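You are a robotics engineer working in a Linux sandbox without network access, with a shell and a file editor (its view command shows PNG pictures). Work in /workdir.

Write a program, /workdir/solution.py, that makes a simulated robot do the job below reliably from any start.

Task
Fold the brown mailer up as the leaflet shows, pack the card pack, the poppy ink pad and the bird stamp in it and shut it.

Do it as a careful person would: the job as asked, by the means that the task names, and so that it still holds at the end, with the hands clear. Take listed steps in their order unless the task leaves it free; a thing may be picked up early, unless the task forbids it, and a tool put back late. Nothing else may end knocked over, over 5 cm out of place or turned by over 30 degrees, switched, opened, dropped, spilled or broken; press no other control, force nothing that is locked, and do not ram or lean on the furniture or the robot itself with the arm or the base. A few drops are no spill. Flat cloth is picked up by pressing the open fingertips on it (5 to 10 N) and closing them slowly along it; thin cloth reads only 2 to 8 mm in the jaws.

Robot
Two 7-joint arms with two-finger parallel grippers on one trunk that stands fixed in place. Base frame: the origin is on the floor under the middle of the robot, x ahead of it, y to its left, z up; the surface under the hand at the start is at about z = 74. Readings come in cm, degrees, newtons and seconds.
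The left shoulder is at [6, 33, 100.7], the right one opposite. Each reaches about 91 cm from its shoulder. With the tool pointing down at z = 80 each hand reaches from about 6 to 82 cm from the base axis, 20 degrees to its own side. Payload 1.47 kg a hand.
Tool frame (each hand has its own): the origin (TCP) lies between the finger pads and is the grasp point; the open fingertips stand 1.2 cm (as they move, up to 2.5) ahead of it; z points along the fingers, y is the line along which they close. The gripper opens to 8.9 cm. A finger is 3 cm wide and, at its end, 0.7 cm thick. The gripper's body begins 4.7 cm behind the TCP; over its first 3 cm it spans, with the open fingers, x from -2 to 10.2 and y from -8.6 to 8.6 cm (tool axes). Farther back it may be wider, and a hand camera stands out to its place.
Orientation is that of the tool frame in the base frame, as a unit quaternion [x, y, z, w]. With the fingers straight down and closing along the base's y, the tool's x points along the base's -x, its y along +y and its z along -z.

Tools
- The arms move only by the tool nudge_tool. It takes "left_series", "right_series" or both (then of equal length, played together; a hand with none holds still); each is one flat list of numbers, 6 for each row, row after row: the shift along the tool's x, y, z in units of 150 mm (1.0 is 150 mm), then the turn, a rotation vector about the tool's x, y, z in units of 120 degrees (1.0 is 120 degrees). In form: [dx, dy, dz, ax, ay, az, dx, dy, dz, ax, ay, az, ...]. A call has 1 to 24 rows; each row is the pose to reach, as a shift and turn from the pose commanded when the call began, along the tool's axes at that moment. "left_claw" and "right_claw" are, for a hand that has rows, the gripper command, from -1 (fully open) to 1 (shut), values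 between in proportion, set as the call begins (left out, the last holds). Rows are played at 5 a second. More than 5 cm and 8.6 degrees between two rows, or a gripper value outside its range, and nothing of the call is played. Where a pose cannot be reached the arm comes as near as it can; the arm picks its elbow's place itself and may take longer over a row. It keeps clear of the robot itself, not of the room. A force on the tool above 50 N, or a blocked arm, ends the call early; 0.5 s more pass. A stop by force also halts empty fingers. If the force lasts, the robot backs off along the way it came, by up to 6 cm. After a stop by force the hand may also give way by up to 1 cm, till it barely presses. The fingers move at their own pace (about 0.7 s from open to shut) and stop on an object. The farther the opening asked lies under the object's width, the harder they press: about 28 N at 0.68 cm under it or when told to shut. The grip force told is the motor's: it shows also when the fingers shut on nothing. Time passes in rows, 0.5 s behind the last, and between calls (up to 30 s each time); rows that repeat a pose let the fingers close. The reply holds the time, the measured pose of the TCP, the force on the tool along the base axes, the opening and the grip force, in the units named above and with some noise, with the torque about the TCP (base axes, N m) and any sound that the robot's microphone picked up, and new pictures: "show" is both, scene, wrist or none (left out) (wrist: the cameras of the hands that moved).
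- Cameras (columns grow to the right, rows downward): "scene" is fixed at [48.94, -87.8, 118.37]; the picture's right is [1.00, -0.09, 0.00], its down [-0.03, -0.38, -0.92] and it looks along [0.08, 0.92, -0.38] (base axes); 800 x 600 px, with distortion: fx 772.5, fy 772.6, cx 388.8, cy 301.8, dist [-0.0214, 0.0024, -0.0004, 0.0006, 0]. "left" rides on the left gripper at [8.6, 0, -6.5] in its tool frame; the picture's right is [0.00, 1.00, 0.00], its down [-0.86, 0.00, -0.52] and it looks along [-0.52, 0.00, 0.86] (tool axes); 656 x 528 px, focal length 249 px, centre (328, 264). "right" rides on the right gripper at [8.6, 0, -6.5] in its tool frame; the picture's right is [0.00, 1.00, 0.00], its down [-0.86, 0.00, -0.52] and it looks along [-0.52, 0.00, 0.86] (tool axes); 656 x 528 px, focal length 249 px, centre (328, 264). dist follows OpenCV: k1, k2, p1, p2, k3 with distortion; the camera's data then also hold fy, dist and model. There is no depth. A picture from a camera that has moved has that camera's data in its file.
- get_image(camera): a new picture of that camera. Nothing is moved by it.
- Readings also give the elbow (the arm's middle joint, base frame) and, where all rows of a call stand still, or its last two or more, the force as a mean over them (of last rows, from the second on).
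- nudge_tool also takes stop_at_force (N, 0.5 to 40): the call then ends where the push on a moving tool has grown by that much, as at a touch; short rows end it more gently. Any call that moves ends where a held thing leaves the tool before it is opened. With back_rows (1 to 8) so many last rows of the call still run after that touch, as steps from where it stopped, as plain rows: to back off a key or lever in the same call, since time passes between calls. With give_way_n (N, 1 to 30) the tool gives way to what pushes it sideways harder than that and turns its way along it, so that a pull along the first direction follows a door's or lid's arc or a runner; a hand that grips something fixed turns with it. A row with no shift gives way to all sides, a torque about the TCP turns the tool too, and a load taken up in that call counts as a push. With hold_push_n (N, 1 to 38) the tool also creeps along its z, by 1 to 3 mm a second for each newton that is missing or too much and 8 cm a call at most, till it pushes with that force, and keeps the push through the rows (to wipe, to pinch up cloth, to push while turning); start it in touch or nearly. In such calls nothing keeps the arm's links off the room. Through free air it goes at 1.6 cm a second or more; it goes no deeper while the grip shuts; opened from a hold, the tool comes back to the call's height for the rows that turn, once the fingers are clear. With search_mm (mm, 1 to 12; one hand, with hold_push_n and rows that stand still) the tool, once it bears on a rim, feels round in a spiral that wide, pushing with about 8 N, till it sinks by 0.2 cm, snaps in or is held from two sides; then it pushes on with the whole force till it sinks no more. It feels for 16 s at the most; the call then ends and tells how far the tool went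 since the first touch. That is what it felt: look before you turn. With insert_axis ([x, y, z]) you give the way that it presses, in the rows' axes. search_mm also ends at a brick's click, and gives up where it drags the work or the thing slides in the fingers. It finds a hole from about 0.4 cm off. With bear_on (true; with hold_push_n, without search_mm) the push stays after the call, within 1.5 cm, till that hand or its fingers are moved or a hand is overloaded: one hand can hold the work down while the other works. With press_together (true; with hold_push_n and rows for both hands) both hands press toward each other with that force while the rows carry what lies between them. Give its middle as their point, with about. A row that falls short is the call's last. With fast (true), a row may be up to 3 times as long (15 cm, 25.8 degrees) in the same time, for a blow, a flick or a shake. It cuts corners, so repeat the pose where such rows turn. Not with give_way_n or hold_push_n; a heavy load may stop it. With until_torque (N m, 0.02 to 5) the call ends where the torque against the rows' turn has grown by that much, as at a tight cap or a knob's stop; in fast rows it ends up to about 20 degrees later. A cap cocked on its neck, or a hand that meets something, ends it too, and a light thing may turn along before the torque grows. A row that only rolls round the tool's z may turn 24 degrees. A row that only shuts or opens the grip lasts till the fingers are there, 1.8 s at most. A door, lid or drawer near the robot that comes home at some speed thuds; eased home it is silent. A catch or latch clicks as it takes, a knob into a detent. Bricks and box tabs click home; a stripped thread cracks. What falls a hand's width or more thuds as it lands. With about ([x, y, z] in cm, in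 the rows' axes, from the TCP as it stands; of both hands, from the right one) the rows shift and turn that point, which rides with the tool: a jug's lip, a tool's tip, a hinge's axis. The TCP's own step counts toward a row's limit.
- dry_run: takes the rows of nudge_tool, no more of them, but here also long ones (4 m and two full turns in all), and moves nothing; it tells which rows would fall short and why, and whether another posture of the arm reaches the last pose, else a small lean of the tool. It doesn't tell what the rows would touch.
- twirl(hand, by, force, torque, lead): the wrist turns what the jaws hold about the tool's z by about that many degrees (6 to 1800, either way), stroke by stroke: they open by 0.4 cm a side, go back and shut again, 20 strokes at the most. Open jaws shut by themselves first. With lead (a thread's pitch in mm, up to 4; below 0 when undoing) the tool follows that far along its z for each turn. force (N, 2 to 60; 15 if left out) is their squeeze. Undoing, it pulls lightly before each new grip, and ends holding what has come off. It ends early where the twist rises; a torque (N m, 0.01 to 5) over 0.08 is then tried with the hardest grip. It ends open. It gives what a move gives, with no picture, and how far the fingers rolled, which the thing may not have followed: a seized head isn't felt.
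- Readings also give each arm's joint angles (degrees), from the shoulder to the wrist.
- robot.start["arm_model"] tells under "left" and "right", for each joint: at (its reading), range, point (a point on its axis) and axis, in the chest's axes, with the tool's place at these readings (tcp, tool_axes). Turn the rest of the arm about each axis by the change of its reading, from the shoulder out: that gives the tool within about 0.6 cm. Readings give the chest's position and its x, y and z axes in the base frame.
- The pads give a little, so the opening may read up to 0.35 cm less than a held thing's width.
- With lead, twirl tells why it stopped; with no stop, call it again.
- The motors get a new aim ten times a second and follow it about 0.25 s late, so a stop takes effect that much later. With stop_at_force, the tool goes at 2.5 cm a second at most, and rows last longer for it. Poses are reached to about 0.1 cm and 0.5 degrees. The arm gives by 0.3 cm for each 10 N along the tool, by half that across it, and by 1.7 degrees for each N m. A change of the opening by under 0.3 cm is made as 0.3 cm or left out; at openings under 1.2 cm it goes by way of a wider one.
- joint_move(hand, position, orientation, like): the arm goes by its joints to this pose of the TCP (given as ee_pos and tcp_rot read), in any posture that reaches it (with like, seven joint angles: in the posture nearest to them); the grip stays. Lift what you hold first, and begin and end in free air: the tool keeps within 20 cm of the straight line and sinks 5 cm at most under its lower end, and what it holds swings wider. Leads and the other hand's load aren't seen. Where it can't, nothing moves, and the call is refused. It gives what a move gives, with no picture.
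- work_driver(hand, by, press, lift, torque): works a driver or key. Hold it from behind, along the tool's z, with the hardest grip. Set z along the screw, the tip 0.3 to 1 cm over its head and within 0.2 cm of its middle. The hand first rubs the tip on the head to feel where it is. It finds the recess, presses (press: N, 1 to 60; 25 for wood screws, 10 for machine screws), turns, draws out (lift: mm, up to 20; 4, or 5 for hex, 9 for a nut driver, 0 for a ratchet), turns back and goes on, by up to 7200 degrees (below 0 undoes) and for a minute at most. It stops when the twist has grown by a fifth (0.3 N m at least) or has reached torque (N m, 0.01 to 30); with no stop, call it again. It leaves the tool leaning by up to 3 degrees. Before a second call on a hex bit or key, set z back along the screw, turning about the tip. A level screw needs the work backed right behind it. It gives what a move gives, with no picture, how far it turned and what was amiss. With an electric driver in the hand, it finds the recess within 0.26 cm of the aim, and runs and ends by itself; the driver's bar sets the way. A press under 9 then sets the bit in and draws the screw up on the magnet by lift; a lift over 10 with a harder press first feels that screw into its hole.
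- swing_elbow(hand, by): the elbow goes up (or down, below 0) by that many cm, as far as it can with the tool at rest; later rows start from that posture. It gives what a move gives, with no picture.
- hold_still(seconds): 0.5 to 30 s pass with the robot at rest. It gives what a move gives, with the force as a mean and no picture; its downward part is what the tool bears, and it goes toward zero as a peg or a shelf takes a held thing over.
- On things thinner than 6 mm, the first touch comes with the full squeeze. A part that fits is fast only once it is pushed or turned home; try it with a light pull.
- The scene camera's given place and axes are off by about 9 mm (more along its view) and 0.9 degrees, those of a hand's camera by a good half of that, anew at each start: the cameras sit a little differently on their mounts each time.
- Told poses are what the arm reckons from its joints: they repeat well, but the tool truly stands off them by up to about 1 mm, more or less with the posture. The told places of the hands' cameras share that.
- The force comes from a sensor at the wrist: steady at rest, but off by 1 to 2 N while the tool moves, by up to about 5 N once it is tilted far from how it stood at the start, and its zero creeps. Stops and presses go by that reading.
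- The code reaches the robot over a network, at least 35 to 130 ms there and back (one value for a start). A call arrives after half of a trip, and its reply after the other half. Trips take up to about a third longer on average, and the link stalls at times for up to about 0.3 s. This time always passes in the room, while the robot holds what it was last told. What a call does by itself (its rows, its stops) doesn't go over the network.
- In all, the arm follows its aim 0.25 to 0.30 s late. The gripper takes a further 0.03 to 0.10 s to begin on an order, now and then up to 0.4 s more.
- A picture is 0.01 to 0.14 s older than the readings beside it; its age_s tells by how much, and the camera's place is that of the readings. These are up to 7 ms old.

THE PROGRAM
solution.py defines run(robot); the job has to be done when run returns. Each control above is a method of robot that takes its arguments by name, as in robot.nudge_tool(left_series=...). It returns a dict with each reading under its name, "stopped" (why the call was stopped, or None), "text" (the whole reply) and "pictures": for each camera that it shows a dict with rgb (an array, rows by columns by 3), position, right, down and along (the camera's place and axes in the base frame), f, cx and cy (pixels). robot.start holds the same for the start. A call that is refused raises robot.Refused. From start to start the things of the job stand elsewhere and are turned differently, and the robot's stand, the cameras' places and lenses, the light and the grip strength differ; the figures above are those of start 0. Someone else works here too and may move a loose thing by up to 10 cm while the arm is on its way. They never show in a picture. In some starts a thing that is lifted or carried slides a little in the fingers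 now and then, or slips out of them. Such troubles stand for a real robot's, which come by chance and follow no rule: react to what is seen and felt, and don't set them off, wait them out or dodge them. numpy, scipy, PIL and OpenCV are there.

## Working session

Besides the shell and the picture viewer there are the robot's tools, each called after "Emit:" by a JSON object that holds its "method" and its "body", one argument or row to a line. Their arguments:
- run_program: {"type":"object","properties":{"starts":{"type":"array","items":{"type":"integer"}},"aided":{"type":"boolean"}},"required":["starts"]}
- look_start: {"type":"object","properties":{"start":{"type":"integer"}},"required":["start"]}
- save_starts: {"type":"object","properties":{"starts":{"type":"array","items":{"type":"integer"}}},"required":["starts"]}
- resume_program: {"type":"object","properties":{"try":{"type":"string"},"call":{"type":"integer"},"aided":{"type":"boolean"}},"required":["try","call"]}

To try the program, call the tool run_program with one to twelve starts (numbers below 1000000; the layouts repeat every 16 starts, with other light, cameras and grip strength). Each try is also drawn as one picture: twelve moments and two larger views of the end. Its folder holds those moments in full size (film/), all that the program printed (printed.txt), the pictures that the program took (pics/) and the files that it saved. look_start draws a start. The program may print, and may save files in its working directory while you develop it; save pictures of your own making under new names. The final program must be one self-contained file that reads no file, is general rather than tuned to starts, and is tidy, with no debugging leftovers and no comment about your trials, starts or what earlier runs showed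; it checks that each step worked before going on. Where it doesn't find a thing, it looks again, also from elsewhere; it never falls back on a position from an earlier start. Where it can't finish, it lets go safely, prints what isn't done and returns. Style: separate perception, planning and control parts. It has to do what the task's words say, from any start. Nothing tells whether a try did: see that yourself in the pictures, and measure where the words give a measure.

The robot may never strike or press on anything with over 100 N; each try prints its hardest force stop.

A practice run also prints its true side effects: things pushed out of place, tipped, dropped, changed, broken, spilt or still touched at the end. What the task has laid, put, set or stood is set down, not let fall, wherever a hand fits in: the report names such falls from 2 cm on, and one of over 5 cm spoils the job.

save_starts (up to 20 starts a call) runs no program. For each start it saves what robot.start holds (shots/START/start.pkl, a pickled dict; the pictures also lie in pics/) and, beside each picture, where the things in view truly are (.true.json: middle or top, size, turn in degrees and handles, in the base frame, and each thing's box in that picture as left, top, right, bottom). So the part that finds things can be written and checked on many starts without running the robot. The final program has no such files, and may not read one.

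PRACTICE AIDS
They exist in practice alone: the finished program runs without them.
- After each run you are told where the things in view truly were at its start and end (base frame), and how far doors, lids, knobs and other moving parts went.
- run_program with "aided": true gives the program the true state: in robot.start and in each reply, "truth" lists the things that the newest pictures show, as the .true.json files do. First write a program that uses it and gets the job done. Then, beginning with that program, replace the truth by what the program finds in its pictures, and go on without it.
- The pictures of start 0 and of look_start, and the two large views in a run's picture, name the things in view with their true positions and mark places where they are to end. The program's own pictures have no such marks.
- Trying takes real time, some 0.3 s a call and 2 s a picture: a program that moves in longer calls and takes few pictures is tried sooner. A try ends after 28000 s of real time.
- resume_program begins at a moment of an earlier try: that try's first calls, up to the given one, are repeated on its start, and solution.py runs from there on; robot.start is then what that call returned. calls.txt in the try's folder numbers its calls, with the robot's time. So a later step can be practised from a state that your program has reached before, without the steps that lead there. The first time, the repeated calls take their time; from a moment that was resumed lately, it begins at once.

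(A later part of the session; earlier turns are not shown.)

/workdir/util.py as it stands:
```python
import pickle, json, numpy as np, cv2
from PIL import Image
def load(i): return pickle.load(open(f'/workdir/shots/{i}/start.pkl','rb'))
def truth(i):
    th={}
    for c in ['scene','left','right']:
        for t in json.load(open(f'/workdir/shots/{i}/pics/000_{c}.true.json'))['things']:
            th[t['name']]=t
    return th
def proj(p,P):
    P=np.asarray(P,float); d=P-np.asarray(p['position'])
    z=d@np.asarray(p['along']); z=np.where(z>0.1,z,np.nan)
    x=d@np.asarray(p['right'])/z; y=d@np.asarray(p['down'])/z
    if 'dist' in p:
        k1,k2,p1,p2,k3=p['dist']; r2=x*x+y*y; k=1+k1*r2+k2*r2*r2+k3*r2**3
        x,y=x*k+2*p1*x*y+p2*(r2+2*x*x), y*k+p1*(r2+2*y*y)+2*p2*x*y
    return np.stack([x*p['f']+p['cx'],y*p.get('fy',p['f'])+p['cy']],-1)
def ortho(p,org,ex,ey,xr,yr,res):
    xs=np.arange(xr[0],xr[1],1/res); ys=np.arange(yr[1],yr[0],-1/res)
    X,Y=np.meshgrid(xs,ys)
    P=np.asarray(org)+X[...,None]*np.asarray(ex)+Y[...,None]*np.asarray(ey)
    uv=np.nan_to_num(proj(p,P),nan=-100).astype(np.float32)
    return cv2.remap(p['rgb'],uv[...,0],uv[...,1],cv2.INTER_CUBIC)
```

```bash
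cd /workdir; cat mk.sh rs.py sm.sh lg.sh; cat dev/dbg2.py; cat dev/ed.py; ls dev runs | head -120
```

```text
#!/bin/bash
# dev build: ./mk.sh ['extra python line' ...]
cd /workdir; (cat src/a_geo.py src/c_see.py src/d_plan.py src/b_ctl.py src/e_job.py dev/dbg2.py; for l in "$@"; do echo "$l"; done) > solution.py; python3 -m py_compile solution.py
import sys,pickle,subprocess
run,step=sys.argv[1],int(sys.argv[2]); s=pickle.load(open(f'runs/{run}/state_{step}.pkl','rb'))
subprocess.run(['./mk.sh',f'STATE={s!r}',f'FIRST={step}',*sys.argv[3:]]); print('resume',run,'call',s['call'])
#!/bin/bash
# summary of a run: ./sm.sh 051
for d in /workdir/runs/$1_start*; do echo "== ${d##*/}"; grep -A8 Traceback $d/printed.txt | tail -5; grep -E 'TROUBLE|GAVE|DONE|LOST' $d/log.txt | cut -c1-${2:-170} | head -${3:-6}; done
#!/bin/bash
cd /workdir; date; d=$(ls -d runs/* | tail -1); echo $d; find $d -name 'log.txt' -exec cat {} \; | cut -c1-${1:-260}; grep -A12 Traceback $d/printed.txt
true


# ---------------- dev only ----------------
import builtins, pickle, sys, traceback
MOCK=globals().get('MOCK')
def print(*a,**k):
    if MOCK: return builtins.print(*a,**k)
    with open('log.txt','a') as f: builtins.print(*a,file=f,**k)
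def r1(v): return '['+' '.join(f'{x:.1f}' for x in v)+']'
def r0(v): return '['+' '.join(f'{x:.0f}' for x in v)+']'
SH={'front wall':'F','back wall':'B','left front ear':'lfe','right front ear':'rfe','left back ear':'lbe','right back ear':'rbe','left outer wall':'lo','left wall top':'lt','left inner wall':'li','right outer wall':'ro','right wall top':'rt','right inner wall':'ri','lid':'lid','left lid wing':'lw','right lid wing':'rw','tuck flap':'tk'}
TRUTH={}; SEEN=set(); OLD={}; EXTRA=[]; STEP=['']; N=[0,0]
def note_truth(rep):
    for x in rep.get('truth') or []:
        n=x['name'].replace('brown mailer ',''); TRUTH[n]=x
        if rep.get('pictures'): SEEN.add(n)
_call=Arms.call
def _dbg_call(s,name,**a):
    rep=_call(s,name,**a); note_truth(rep); N[0]+=1
    for line in rep.get('text','').split('\n'):
        if line.strip() and not line.startswith(('t:','left_','right_','chest','left joints','right joints','truth','picture','taken')): EXTRA.append('<'+line[:75].replace('stopped in ','').replace('the ','')+'>')
    return rep
Arms.call=_dbg_call
def true_mailer():
    t=TRUTH['brown mailer']; return Mailer(Frame(*t['centre'][:2],t['yaw']),{k:v['now'] for k,v in TRUTH.items() if 'now' in v and k in PANELS})
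def log(job,tag):
    arms=job.arms; o=f"{STEP[0]}:{tag} #{N[0]} t{arms.reply['t']:.0f}"
    m=true_mailer().frame if 'brown mailer' in TRUTH else job.mailer and job.box
    for h in HANDS if m else ():
        w=arms.opening(h); F=arms.force(h); P=m.local(arms.pose(h).tip(w))
        if abs(P[0])<16 or np.linalg.norm(F)>2: o+=f" |{h[0]}{r1(P)} F{r0(F@m.axes)}"+(f' w{w}' if w>.1 else '')
    if 'brown mailer' in TRUTH:
        cur={SH.get(k,k):round(v['now']) for k,v in TRUTH.items() if 'now' in v}
        t=TRUTH['brown mailer']; cur['c']=(*t['centre'][:2],round(t['yaw']),t['tilt'])
        for g in GOODS:
            if g in TRUTH: cur[g.split()[-1]]=(*TRUTH[g]['centre'],round(TRUTH[g]['yaw']),TRUTH[g]['tilt'])
        ch={k:v for k,v in cur.items() if np.abs(np.subtract(v,OLD.get(k,0))).max()>(1 if k in SH.values() else .15)}
        OLD.update(ch); o+=' | '+' '.join(f'{k}={v}' for k,v in ch.items()).replace(', ',',')
    print(o,*EXTRA); EXTRA.clear()
Job.mark=lambda s,tag: log(s,tag)
LAST={}
_picture=Arms.picture
def _dbg_picture(s,c):
    p=_picture(s,c); LAST[c]=p; return p
Arms.picture=_dbg_picture
def save(job,tag,**more):
    if MOCK: return LAST.clear()
    N[1]+=1; pics={c:{**p,'rgb':cv2.imencode('.png',p['rgb'])[1]} for c,p in LAST.items()}; LAST.clear()
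    pickle.dump({'pics':pics,'truth':dict(TRUTH),'seen':set(SEEN),'mounts':{h:m.copy() for h,m in job.mounts.items()},'step':STEP[0],'call':N[0],
      'bench':job.bench and (*job.bench.origin[:2],job.bench.yaw),'mailer':job.mailer and (*job.box.origin[:2],job.box.yaw,dict(job.mailer.angles)),
      'reply':{k:v for k,v in job.arms.reply.items() if k not in('pictures','truth','text','arm_model')},**more},open(f'snap_{N[1]:02d}_{tag}.pkl','wb')); SEEN.clear()
_views=Job.views
def _dbg_views(s,hands=HANDS):
    v=_views(s,hands) if not MOCK else []
    if STEP[0]=='survey': save(s,'survey')
    elif sys._getframe(1).f_code.co_name=='look_around': save(s,'around')
    return v
Job.views=_dbg_views
_track=track_mailer
def track_mailer(views,mailer,doubts):
    if MOCK: log(JOB[0],'look'); return mailer
    save(JOB[0],'look',doubts=doubts); found=_track(views,mailer,doubts); tag=f'look{N[1]}'
    if 'brown mailer' in TRUTH:
        T=true_mailer()
        if found:
            e=T.frame.local(found.frame.origin); dy=(found.frame.yaw-T.frame.yaw+180)%360-180
            tag+=f" e({e[0]:.1f},{e[1]:.1f},{dy:.0f}) a{agreement(views,found):.2f} "+' '.join(f'{SH[k]}{found.angles[k]-T.angles[k]:+.0f}' for k in SH if abs(found.angles[k]-T.angles[k])>(2.5 if k in doubts or k.endswith('t wall') or k=='back wall' else 8))
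        else: tag+=' LOST'
        if USE_TRUTH: found=T
    elif found: tag+=f" ({found.frame.origin[0]:.1f},{found.frame.origin[1]:.1f},{found.frame.yaw:.0f}) a{agreement(views,found):.2f} "+' '.join(f'{SH[k]}={found.angles[k]:.0f}' for k in doubts)
    else: tag+=' LOST'
    log(JOB[0],tag); return found
_find=Job.find
def _dbg_find(s,name,level):
    if MOCK: return Frame(*MOCK_GOODS[name],level) 
    g=_find(s,name,level); save(s,'find',name=name,level=level); t=TRUTH.get(name); tag=f'find{N[1]} '
    if t:
        tag+='LOST' if g is None else f"e({g.origin[0]-t['centre'][0]:.1f},{g.origin[1]-t['centre'][1]:.1f},{(g.yaw-t['yaw']+90)%180-90:.0f})"
        if USE_TRUTH: g=Frame(*t['centre'][:2],t['yaw'],level)
    else: tag+='LOST' if g is None else f"({g.origin[0]:.1f},{g.origin[1]:.1f},{g.yaw:.0f})"
    log(s,tag); return g
Job.find=_dbg_find
_let_go=Job.let_go
def _dbg_let_go(job):
    e=sys.exc_info()[1]
    print('TROUBLE',str(e)[:170],r0(job.arms.reply['left_joint angles']),r0(job.arms.reply['right_joint angles']),[f.name for f in traceback.extract_tb(sys.exc_info()[2])][1:4])
    if not MOCK:
        for c in ('scene',*HANDS): job.arms.picture(c)
        save(job,'abort'); log(job,'ABORT')
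    _let_go(job); log(job,'free')
Job.let_go=_dbg_let_go
JOB=[]; USE_TRUTH=True; FIRST=0; STOP=99; STATE=None
def run(robot):
    job=Job(robot); JOB.append(job); note_truth(robot.start)
    if STATE:
        job.mounts={h:np.array(v) for h,v in STATE['mounts'].items()}; job.bench=Frame(*STATE['bench']); job.mailer=Mailer(Frame(*STATE['mailer'][:3]),STATE['mailer'][3]); N[0]=STATE['call']
        job.stack_height=STATE.get('stack_height',CARD); job.holding=STATE['holding']
        for h,(p,R) in STATE['aim'].items(): job.arms.aim[h]=Pose(p,np.array(R))
    try:
        for k,(name,step,hinges) in enumerate(job.steps()):
            if not FIRST<=k<STOP: continue
            STEP[0]='survey' if k==0 else str(k)
            if k and not MOCK: pickle.dump({'mounts':{h:v.tolist() for h,v in job.mounts.items()},'bench':[*map(float,job.bench.origin[:2]),float(job.bench.yaw)],'mailer':[*map(float,job.box.origin[:2]),float(job.box.yaw),{n:float(v) for n,v in job.mailer.angles.items()}],'call':N[0],'holding':dict(job.holding),
                'stack_height':job.stack_height,'aim':{h:(p.place.tolist(),p.axes.tolist()) for h,p in job.arms.aim.items()}},open(f'state_{k}.pkl','wb'))
            job.attempt(step,hinges)
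        log(job,'DONE')
    except Trouble as e:
        print('GAVE UP',e)
FINE={}
_go=Arms.go
def _dbg_go(s,hand,*poses,**k):
    fn=sys._getframe(1).f_code.co_name
    if fn not in FINE or MOCK: return _go(s,hand,*poses,**k)
    n=FINE[fn]
    for i in range(0,len(poses),n):
        r=_go(s,hand,*poses[i:i+n],**k); log(JOB[0],f'L{sys._getframe(1).f_lineno}.{i}')
        if r: break
    return r
Arms.go=_dbg_go
C='src/c_see.py'; D='src/d_plan.py'; J='src/e_job.py'; B='src/b_ctl.py'; G='src/a_geo.py'; DBG='dev/dbg2.py'
def sub(f,a,b):
    s=open(f).read(); assert s.count(a)==1,(f,a,s.count(a)); open(f,'w').write(s.replace(a,b))
def between(f,a,b,new):
    s=open(f).read(); assert s.count(a)==1,(f,a,s.count(a)); i=s.index(a); j=s.index(b,i+1) if b else len(s); open(f,'w').write(s[:i]+new+s[j:])
dev:
dbg.py
dbg2.py
e1.py
e2.py
e3.py
e4.py
e5.py
e6.py
ed.py
fitik.py
kin.py
lib0.py
lib1.py
mock.py
mock2.py
r.py
r0.py
s1.py
s2.py
s3.py
s4.py
s5.py
s6.py
s7.py
s8.py
snaps.py
src_042
src_048
t1.py
t2.py
t3.py
t4.py
t5.py
t6.py
tfind.py
vis.py
x1.py

runs:
002_start15
003_start15
004_start15
005_start15
006_start15
007_start15
008_start15
009_start15
010_start15
011_start15
012_start15
013_start15
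014_start15
015_start15
016_start15
017_start15
018_start15
019_start15
020_start15
021_start15
022_start15
023_start15
024_start15
025_start15
026_start15
027_start15
028_start15
029_start15
030_start15
031_start15
032_start15
033_start15
034_start15
035_start15
036_start15
037_start15
038_start15
039_start15
040_start15
041_start0
041_start1
041_start12
041_start13
041_start14
041_start2
041_start20
041_start26
041_start5
041_start6
041_start8
041_start9
042_start0
042_start1
042_start13
042_start15
042_start7
042_start9
043_start7
044_start7
045_start7
046_start7
047_start7
048_start0
048_start1
048_start13
048_start15
048_start7
048_start9
049_start1
050_start1
051_start0
051_start10
051_start13
051_start3
051_start5
051_start7
```

```bash
cd /workdir && cat dev/mock2.py; echo; cut -c1-230 runs/051_start3/log.txt | head -70
```

```text
"""python3 dev/mock2.py start edge : kinematic run of the whole job"""
import sys; sys.path.insert(0,'/workdir/dev'); sys.path.insert(0,'/workdir')
from mock import *
from util import truth
S=load(); start=int(sys.argv[1]); edge=float(sys.argv[2]); T=truth(start); t=T['brown mailer']; quiet=len(sys.argv)>3
M=Mock([*t['centre'][:2],t['yaw']],start); st=pickle.load(open(f'/workdir/shots/{start}/start.pkl','rb')); M.start.update({k:st[k] for k in ('chest position','arm_model')})
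S['MOCK_GOODS']={n:(*T[n]['centre'][:2],T[n]['yaw']) for n in S['GOODS']}
def log(job,tag):
    bad=any(W[0]<8 or W[2]<2.5 or W[3]>35 for h,W in M.worst.items() if h in M.moved) or M.hh<2 or M.aa<2
    if bad or not quiet: print(f"{S['STEP'][0]}:{tag:10s} t{M.t:.0f}",*[f"|{h[0]} lim{W[0]:.0f}(J{W[1]}) sv{W[2]:.1f} dq{W[3]:.0f} {S['r0'](M.q[h])}" for h,W in M.worst.items() if h in M.moved],f'hh{M.hh:.0f} aa{M.aa:.0f}')
    M.reset()
S['log']=log; S['require']=lambda c,o: None
def survey(job):
    for h,p in S['survey_poses'](54,15)[0].items(): job.arms.take_posture(h,S['POSTURES'][h],p)
    for P in S['survey_poses'](*np.clip(t['centre'][:2],(50,12),(56,24)))[1:]: job.arms.move({h:[p] for h,p in P.items()},openings={'left':0,'right':0}); log(job,'sv')
    job.mailer=S['Mailer'](S['Frame'](*t['centre'][:2],t['yaw'])); job.bench=S['Frame'](edge,15,-90)
S['Job'].survey=survey
g=S['Arms'].grip
S['Arms'].grip=lambda s,h,o,rows=3: g(s,h,o,rows)+(0 if S['STEP'][0] in ('8','9','10') else .4)
S['Arms'].opening=lambda s,h: s.reply[h+'_width']+(.4 if S['STEP'][0] in ('8','9','10') else 0)
S['Arms'].push_down=lambda s,h,d,m: None
_lock=S['Job'].lock_side
S['Job'].lock_side=lambda s,h,c: _lock(s,h,-9)
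chk=M.check; PTS={}; WORST={}
def check():
    chk(); job=S['JOB'][0]
    if S['STEP'][0] in ('8','9','10'):
        if not PTS: PTS.update(card_pts(S,job.box,job.mailer.angles,1.5))
        for n,p in PTS.items():
            if np.linalg.norm(M.cmd['right'][0][:2]-job.box.origin[:2])<11: continue
            d=dist_pts(*M.cmd['right'],M.w['right'],p); k=S['STEP'][0]
            if d.min()<WORST.get(k,(99,))[0]: WORST[k]=(round(float(d.min()),1),n,PART[d.argmin()],S['r0'](job.box.local(M.cmd['right'][0])))
M.check=check
S['run'](M); print(start,'t',round(M.t),WORST)

1:look5 e(-0.1,-0.1,0) a1.00  #22 t26 |l[-12.3 0.1 9.6] F[-0 0 0] |r[12.2 -0.2 9.7] F[-0 1 0] | c=(54.8,18.1,-100,0) pack=(56.7,-18.4,75.2,86,0) pad=(65.6,-19.5,75.2,79,0) stamp=(74.1,-20.5,75.3,89,0)
1:look6 e(-0.0,0.0,0) a1.00  #30 t36 |l[-11.5 -0.4 9.6] F[-0 0 -0] |r[12.7 -0.1 9.7] F[-0 1 0] | c=(47.1,26.1,-91,0)
1:look7 e(0.0,0.0,0) a0.86  #39 t50 |l[-1.0 -0.6 0.3] F[-4 -6 28] w8.92 |r[10.9 19.6 4.2] F[1 0 -3] | B=18 lid=6 rw=22 c=(46.7,26.3,-90,0)
1:look8 e(-0.0,-0.2,-0) a0.93  #44 t59 |l[-9.9 -1.6 8.5] F[0 0 0] w8.88 |r[9.8 18.7 8.1] F[-0 1 -0] | B=41 lid=1 rw=10 c=(46.3,26.7,-90,0)
1:look9 e(-0.1,-0.1,-0) a0.93  #50 t66 |l[-16.0 -1.8 1.4] F[3 -7 33] w6.24 |r[10.1 18.9 8.2] F[-0 1 -1] | c=(46.1,26.9,-90,0)
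1:look10 e(-0.1,-0.1,0) a0.99  #57 t87 |l[-16.0 -1.8 1.4] F[2 -5 32] w6.2 | B=77 lt=2
2:held #64 t116 |l[-15.4 1.6 1.4] F[-1 9 25] w6.16 |r[-4.4 -7.7 3.0] F[16 -22 10] | F=53 lo=2 lt=15 c=(49.6,28.4,-81,16) <row 1 (left hand): held thing left tool; commanded p>
2:look11 e(-0.0,0.0,1) a1.00  #72 t130 | F=28 B=75 lo=0 lt=5 c=(49.5,27.8,-82,0) <row 4 (left hand): held thing left tool; commanded p>
TROUBLE the front wall does not stay up [75 -58 -100 109 -15 80 -105] [-32 16 67 132 56 28 -106] ['fold_front_wall', 'require']
2:ABORT #75 t130 | 
2:free #81 t139 | 
2:look16 e(-0.0,0.1,0) a0.99  #93 t149 | 
2:look17 e(-0.0,0.1,0) a0.99  #93 t149 | 
2:held #100 t180 |l[-16.2 2.1 1.4] F[3 -3 29] w6.12 |r[-4.8 -3.2 3.1] F[0 -4 4] | F=140 rfe=-7 lfe=-7 c=(49.7,27.9,-81,0)
2:look18 e(-0.0,-0.0,-0) a1.00  #108 t193 | F=83 rfe=-1 lfe=-1 <row 3 (left hand): held thing left tool; commanded p>
3:look19 e(-0.1,-0.0,-0) a1.00  #111 t194 | 
3:look20 e(0.1,-0.0,-0) a0.98  #118 t204 |l[-4.5 -6.2 3.7] F[-0 -0 6] w0.28 | F=90 B=73
3:look21 e(-0.0,-0.1,-0) a1.00  #128 t226 |l[-4.5 -6.2 3.7] F[1 1 5] w0.28 | rfe=85 rbe=77
4:look22 e(-0.0,-0.1,-0) a1.00  #133 t232 | F=83
4:look23 e(-0.2,-0.5,-0) a0.92 F+4 B-3 #140 t241 |r[4.4 -6.2 3.7] F[-1 -0 3] w0.28 | F=90 B=70
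4:look24 e(-0.2,-0.4,-1) a0.97 F+3 B-4 lfe+3 #150 t262 |r[4.3 -6.2 3.7] F[-1 1 3] w0.28 | lfe=83 lbe=77
TROUBLE right hand out of reach, approached as far as the arm can: row 10 (row 10: the arm is stretched; short by 4.3 cm and 0.0 degrees) [95 -66 -98 132 -77 69 -130] [14 89 45 21 31 74 -92] ['fold_right_side', 'hold_left_ears', '
5:ABORT #161 t279 |l[-10.3 0.1 0.3] F[-1 -2 7] w5.0 |r[14.0 14.7 11.6] F[-1 1 -1] | F=83 <right hand out of reach, approached as far as arm can: row 10 (row 10: >
5:free #169 t293 |  <row 1 (left hand): held thing left tool; commanded p>
5:look29 e(-0.1,0.0,-0) a0.99  #181 t302 | 
5:look30 e(-0.1,-0.0,-0) a1.00 rt-3 #181 t302 | 
5:look31 e(-0.1,-0.0,-0) a0.99  #185 t314 | 
TROUBLE right hand out of reach, approached as far as the arm can: row 9 (row 9: the arm is stretched; short by 3.0 cm and 0.0 degrees) [95 -68 -97 132 -78 71 -128] [9 89 51 24 24 75 -92] ['fold_right_side', 'hold_left_ears', '_db
5:ABORT #199 t336 |l[-10.2 -0.2 0.3] F[-1 -1 6] w5.0 | B=68 c=(49.9,27.7,-82,0) <right hand out of reach, approached as far as arm can: row 9 (row 9: th>
5:free #207 t353 | c=(50.0,27.6,-81,0) <row 3 (left hand): held thing left tool; commanded p>
5:look36 e(-0.1,-0.0,-0) a0.99  #219 t362 | 
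5:look37 e(-0.1,-0.0,-0) a0.99  #219 t362 | 
5:look38 e(-0.1,-0.0,-0) a1.00  #223 t373 | 
TROUBLE right hand out of reach, approached as far as the arm can: row 9 (row 9: the arm is stretched; short by 3.2 cm and 0.0 degrees) [96 -68 -97 131 -78 71 -128] [12 89 42 20 33 78 -93] ['fold_right_side', 'hold_left_ears', '_d
5:ABORT #237 t397 |l[-10.2 -0.4 0.3] F[-1 -2 7] w5.04 | c=(50.2,27.5,-82,0) <right hand out of reach, approached as far as arm can: row 9 (row 9: th>
5:free #245 t411 |  <row 3 (left hand): held thing left tool; commanded p>
GAVE UP right hand out of reach, approached as far as the arm can: row 9 (row 9: the arm is stretched; short by 3.2 cm and 0.0 degrees)
```

```bash
cd /workdir && grep -E '^(14|TROUBLE|GAVE)' runs/051_start7/log.txt | cut -c1-200; echo; grep -E '^(14|TROUBLE|GAVE)' runs/051_start5/log.txt | cut -c1-200; echo;  grep -E '^(14|TROUBLE|GAVE)' runs/051_start0/log.txt | cut -c1-200 | head -24
```

```text
14:look39 e(0.1,0.1,1) a0.94 lt-12 #301 t502 |l[-22.1 0.2 15.9] F[0 0 -2] | stamp=(50.2,15.2,78.4,-180,0)
14:steer #307 t519 |l[0.2 -1.9 14.3] F[-0 2 2] w7.05 |r[10.6 -2.0 6.5] F[0 1 0] | lid=35 tk=80 c=(49.7,15.2,-89,0) pack=(50.1,15.2,75.1,-180,0) pad=(50.0,15.2,76.7,-179,0) stamp=(50.1,15.3,78.4,-179,0
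14:steer #308 t520 |l[0.1 -2.0 12.5] F[-1 0 3] w7.05 |r[10.6 -2.0 6.5] F[0 1 0] | lid=40 tk=98
14:steer #309 t522 |l[0.1 -2.0 10.9] F[1 0 2] w7.05 |r[10.5 -2.1 6.5] F[1 1 0] | lid=46 tk=108 pad=(50.2,15.0,76.7,-180,0) stamp=(50.2,15.1,78.4,-180,0)
14:steer #310 t523 |l[0.1 -1.8 10.1] F[1 -1 3] w7.08 |r[10.5 -2.2 6.5] F[1 1 0] | lid=49 tk=114 c=(49.9,15.1,-89,0) pack=(50.3,15.1,75.1,-180,0)
14:steer #311 t524 |l[0.1 -1.6 9.8] F[1 -2 4] w7.11 |r[10.5 -2.3 6.5] F[0 1 0] | pack=(50.4,15.1,75.1,180,0)
14:steer #312 t525 |l[0.1 -1.5 9.5] F[-1 -2 6] w7.17 |r[10.5 -2.3 6.5] F[1 1 0] | lid=54 stamp=(50.4,15.2,78.4,-180,0)
14:steer #313 t526 |l[0.1 -1.8 9.3] F[1 1 5] w7.17 |r[10.5 -2.2 6.5] F[0 1 0] | lid=58 tk=110 stamp=(50.2,15.2,78.4,-180,0)
14:steer #315 t528 |l[0.1 -2.0 9.2] F[0 2 4] w7.08 |r[10.5 -1.9 6.5] F[0 1 0] | lid=63 tk=106 c=(49.7,15.1,-89,0) pack=(50.1,15.1,75.1,180,0) <row 1 (left hand): held thing left tool; commanded p>
14:steer #316 t529 |l[0.1 -2.3 8.9] F[-1 0 4] w7.05 |r[10.5 -1.8 6.5] F[0 1 0] | lid=71 tk=104 pad=(50.0,15.1,76.7,-180,0) stamp=(50.0,15.2,78.4,-180,0)
14:steer #317 t530 |l[0.1 -2.5 8.7] F[1 1 3] w7.05 |r[10.5 -1.8 6.5] F[0 1 0] | lid=76 tk=101
14:steer #318 t530 |l[0.1 -2.5 8.5] F[-0 1 4] w7.05 |r[10.5 -1.7 6.5] F[0 1 0] | lid=82 tk=97 c=(49.5,15.1,-89,0)
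14:pressed #319 t532 |l[0.1 -2.1 7.7] F[-1 4 7] w7.17 |r[10.5 -1.7 6.5] F[0 1 0] | B=91 lid=91 tk=88
14:look40 e(0.1,0.2,-0) a0.97 lt-13 lid-3 #327 t568 | 
14:DONE #327 t568 | 

14:look39 e(-0.1,-0.0,0) a0.93  #302 t485 |r[23.0 -0.9 14.0] F[1 -1 -1] w3.99 | c=(49.6,14.9,-90,0) pack=(50.1,15.0,75.1,-179,0) pad=(50.0,14.9,76.7,-180,0) stamp=(50.1,15.0,78.4,-180,0)
14:steer #308 t502 |l[0.0 -2.0 14.4] F[-0 0 3] w7.03 |r[10.4 -2.0 6.9] F[1 -0 0] | lid=36 tk=77 c=(49.5,14.9,-89,0) pad=(49.9,14.9,76.7,-179,0) stamp=(50.1,15.1,78.4,-179,0)
14:steer #309 t503 |l[0.1 -2.1 12.5] F[-0 -0 3] w7.07 |r[10.5 -2.0 6.5] F[2 -1 -1] | lid=41 tk=96
14:steer #310 t504 |l[0.2 -2.0 10.9] F[1 -0 2] w7.03 |r[10.5 -2.0 6.5] F[2 -1 -1] | lid=47 tk=107
14:steer #311 t505 |l[0.1 -1.8 10.1] F[1 -0 3] w7.07 |r[10.5 -2.1 6.5] F[1 -1 -1] | lid=49 tk=113 stamp=(50.2,15.1,78.4,-180,0)
14:steer #312 t506 |l[0.1 -1.7 9.8] F[-0 -1 6] w7.11 |r[10.6 -2.2 6.5] F[1 -1 -1] | lid=51 c=(49.8,15.0,-90,0) pack=(50.3,15.1,75.1,-179,0) pad=(50.1,15.0,76.7,-180,0)
14:steer #313 t507 |l[0.1 -1.7 9.4] F[-1 -2 6] w7.14 |r[10.6 -2.2 6.5] F[1 -1 -1] | lid=55
14:steer #314 t508 |l[0.1 -2.0 9.3] F[0 2 4] w7.14 |r[10.5 -2.3 6.5] F[1 -1 -1] | lid=60 tk=107 c=(49.8,15.0,-89,0)
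14:steer #316 t510 |l[0.1 -2.3 9.1] F[1 1 5] w7.07 |r[10.4 -2.0 6.5] F[1 -1 -1] | lid=65 c=(49.5,15.0,-89,0) pack=(50.0,15.1,75.1,-179,0) pad=(49.9,15.0,76.7,-179,0) <row 1 (left hand): held thing lef
14:steer #317 t511 |l[0.1 -2.5 8.8] F[1 1 4] w7.03 |r[10.5 -2.0 6.5] F[1 -1 -1] | lid=71 tk=104 pad=(49.8,15.0,76.7,-180,0) stamp=(50.0,15.2,78.4,-180,0)
14:steer #318 t511 |l[0.1 -2.6 8.7] F[0 1 4] w7.03 |r[10.5 -1.9 6.5] F[1 -1 -1] | lid=77 tk=101
14:steer #319 t512 |l[0.1 -2.8 8.5] F[-0 1 5] w7.03 |r[10.4 -1.9 6.5] F[1 -1 -1] | lid=81 tk=98
14:pressed #320 t513 |l[0.1 -2.4 7.7] F[0 3 9] w7.14 |r[10.4 -1.9 6.5] F[1 -1 -1] | B=91 lid=91 tk=88
14:look40 e(-0.1,0.0,-0) a0.91 B-4 #328 t549 |r[23.1 10.1 14.0] F[1 -1 -1] | c=(49.3,15.0,-89,0) pack=(49.8,15.1,75.1,-179,0)
14:DONE #328 t549 |r[23.1 10.1 14.0] F[1 -1 -1] | 

14:look41 e(0.0,-0.1,-1) a0.99 rt-9 #312 t544 | c=(49.8,14.7,-91,0)
14:steer #319 t562 |l[0.0 9.2 14.4] F[0 0 1] w6.99 |r[10.5 9.4 6.5] F[0 -0 -0] | tk=83 c=(38.4,15.1,-92,21) pack=(39.4,15.0,77.0,-3,21) pad=(41.7,15.1,77.8,-2,21) stamp=(43.3,15.0,79.0,-2,21) <row 4 (
14:steer #320 t564 |l[0.0 9.5 12.9] F[-2 2 8] w7.13 |r[10.4 9.4 6.5] F[-0 -0 0] | tk=103 c=(38.4,15.1,-92,19) pack=(39.4,15.1,76.9,-2,19) pad=(41.6,15.1,77.7,-1,19) stamp=(43.2,15.0,79.0,-2,19)
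14:steer #321 t566 |l[0.1 10.6 11.9] F[-1 5 15] w7.37 |r[10.4 10.2 6.5] F[0 -0 -0] | tk=120 c=(37.6,15.0,-92,20) pack=(38.5,15.0,76.9,-3,20) pad=(40.8,15.0,77.8,-2,20) stamp=(42.4,14.9,79.0,-2,20)
TROUBLE the tuck flap does not go in [94 -8 -70 141 -27 29 135] [-7 25 45 127 30 18 7] ['shut_lid', 'tuck_lid_in', 'require']
14:ABORT #324 t566 |l[0.1 10.6 11.9] F[-1 5 15] w7.37 |r[10.4 10.2 6.5] F[0 -0 -0] | 
14:free #330 t582 | lid=1 tk=70 c=(43.6,15.2,-93,0) pack=(44.9,14.7,75.1,-3,0) pad=(46.1,14.8,76.7,-2,0) stamp=(47.0,14.7,78.4,-3,0)
14:look46 e(-0.1,-0.0,-0) a0.72 B-3 rt-9 lid+109 tk-7 #342 t592 | 
14:look47 e(-0.1,0.0,0) a1.00 rt-9 #342 t592 | 
14:look48 e(0.0,-0.1,0) a0.99 rt-10 #346 t601 | 
14:steer #353 t619 |l[0.2 7.4 14.4] F[-1 -0 1] w6.91 |r[10.6 7.6 6.5] F[0 -0 -0] | lid=-2 c=(33.9,15.7,-92,17) pack=(35.3,15.3,76.5,-3,17) pad=(36.9,15.4,77.6,-2,17) stamp=(38.5,15.2,79.0,-2,17) <row 
14:steer #354 t621 |l[0.2 7.7 13.2] F[-0 2 11] w7.13 |r[10.6 7.6 6.5] F[0 -0 -0] | c=(33.9,15.7,-92,14) pack=(35.2,15.3,76.2,-3,14) pad=(36.8,15.4,77.5,-2,14) stamp=(38.2,15.2,78.9,-2,14)
14:steer #355 t622 |l[0.3 8.3 12.5] F[-3 4 20] w7.37 |r[10.6 7.6 6.5] F[0 -0 0] | c=(33.8,15.7,-92,12) pack=(35.1,15.3,76.1,-3,12) pad=(36.7,15.4,77.4,-2,12) stamp=(38.0,15.2,78.8,-2,12)
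TROUBLE the tuck flap does not go in [38 -15 -10 153 -20 28 132] [21 13 22 134 59 20 -9] ['shut_lid', 'tuck_lid_in', 'require']
14:ABORT #358 t622 |l[0.3 8.3 12.5] F[-3 4 20] w7.37 |r[10.6 7.6 6.5] F[0 -0 0] | tk=118
14:free #365 t639 |l[-6.7 28.9 26.0] F[1 -0 0] w8.88 | tk=47 c=(21.1,16.9,-58,86) pack=(28.0,18.6,1.1,-149,180) pad=(21.9,23.6,1.1,-59,180) stamp=(32.2,32.8,3.5,32,90) <heard: thud, thud>
14:look53 LOST #377 t648 |l[-8.1 30.8 19.9] F[0 -0 0] w8.88 | 
14:look54 LOST #377 t648 |l[-8.1 30.8 19.9] F[0 -0 0] w8.88 | 
TROUBLE the mailer is lost from view [65 -57 -82 127 -16 73 -91] [21 -11 -5 140 53 52 -109] ['look_around', 'require']
14:ABORT #380 t648 |l[-8.1 30.8 19.9] F[0 -0 0] w8.88 | 
14:free #386 t663 |l[-6.8 28.8 26.0] F[1 0 0] w8.88 | 
GAVE UP the mailer is lost from view
```

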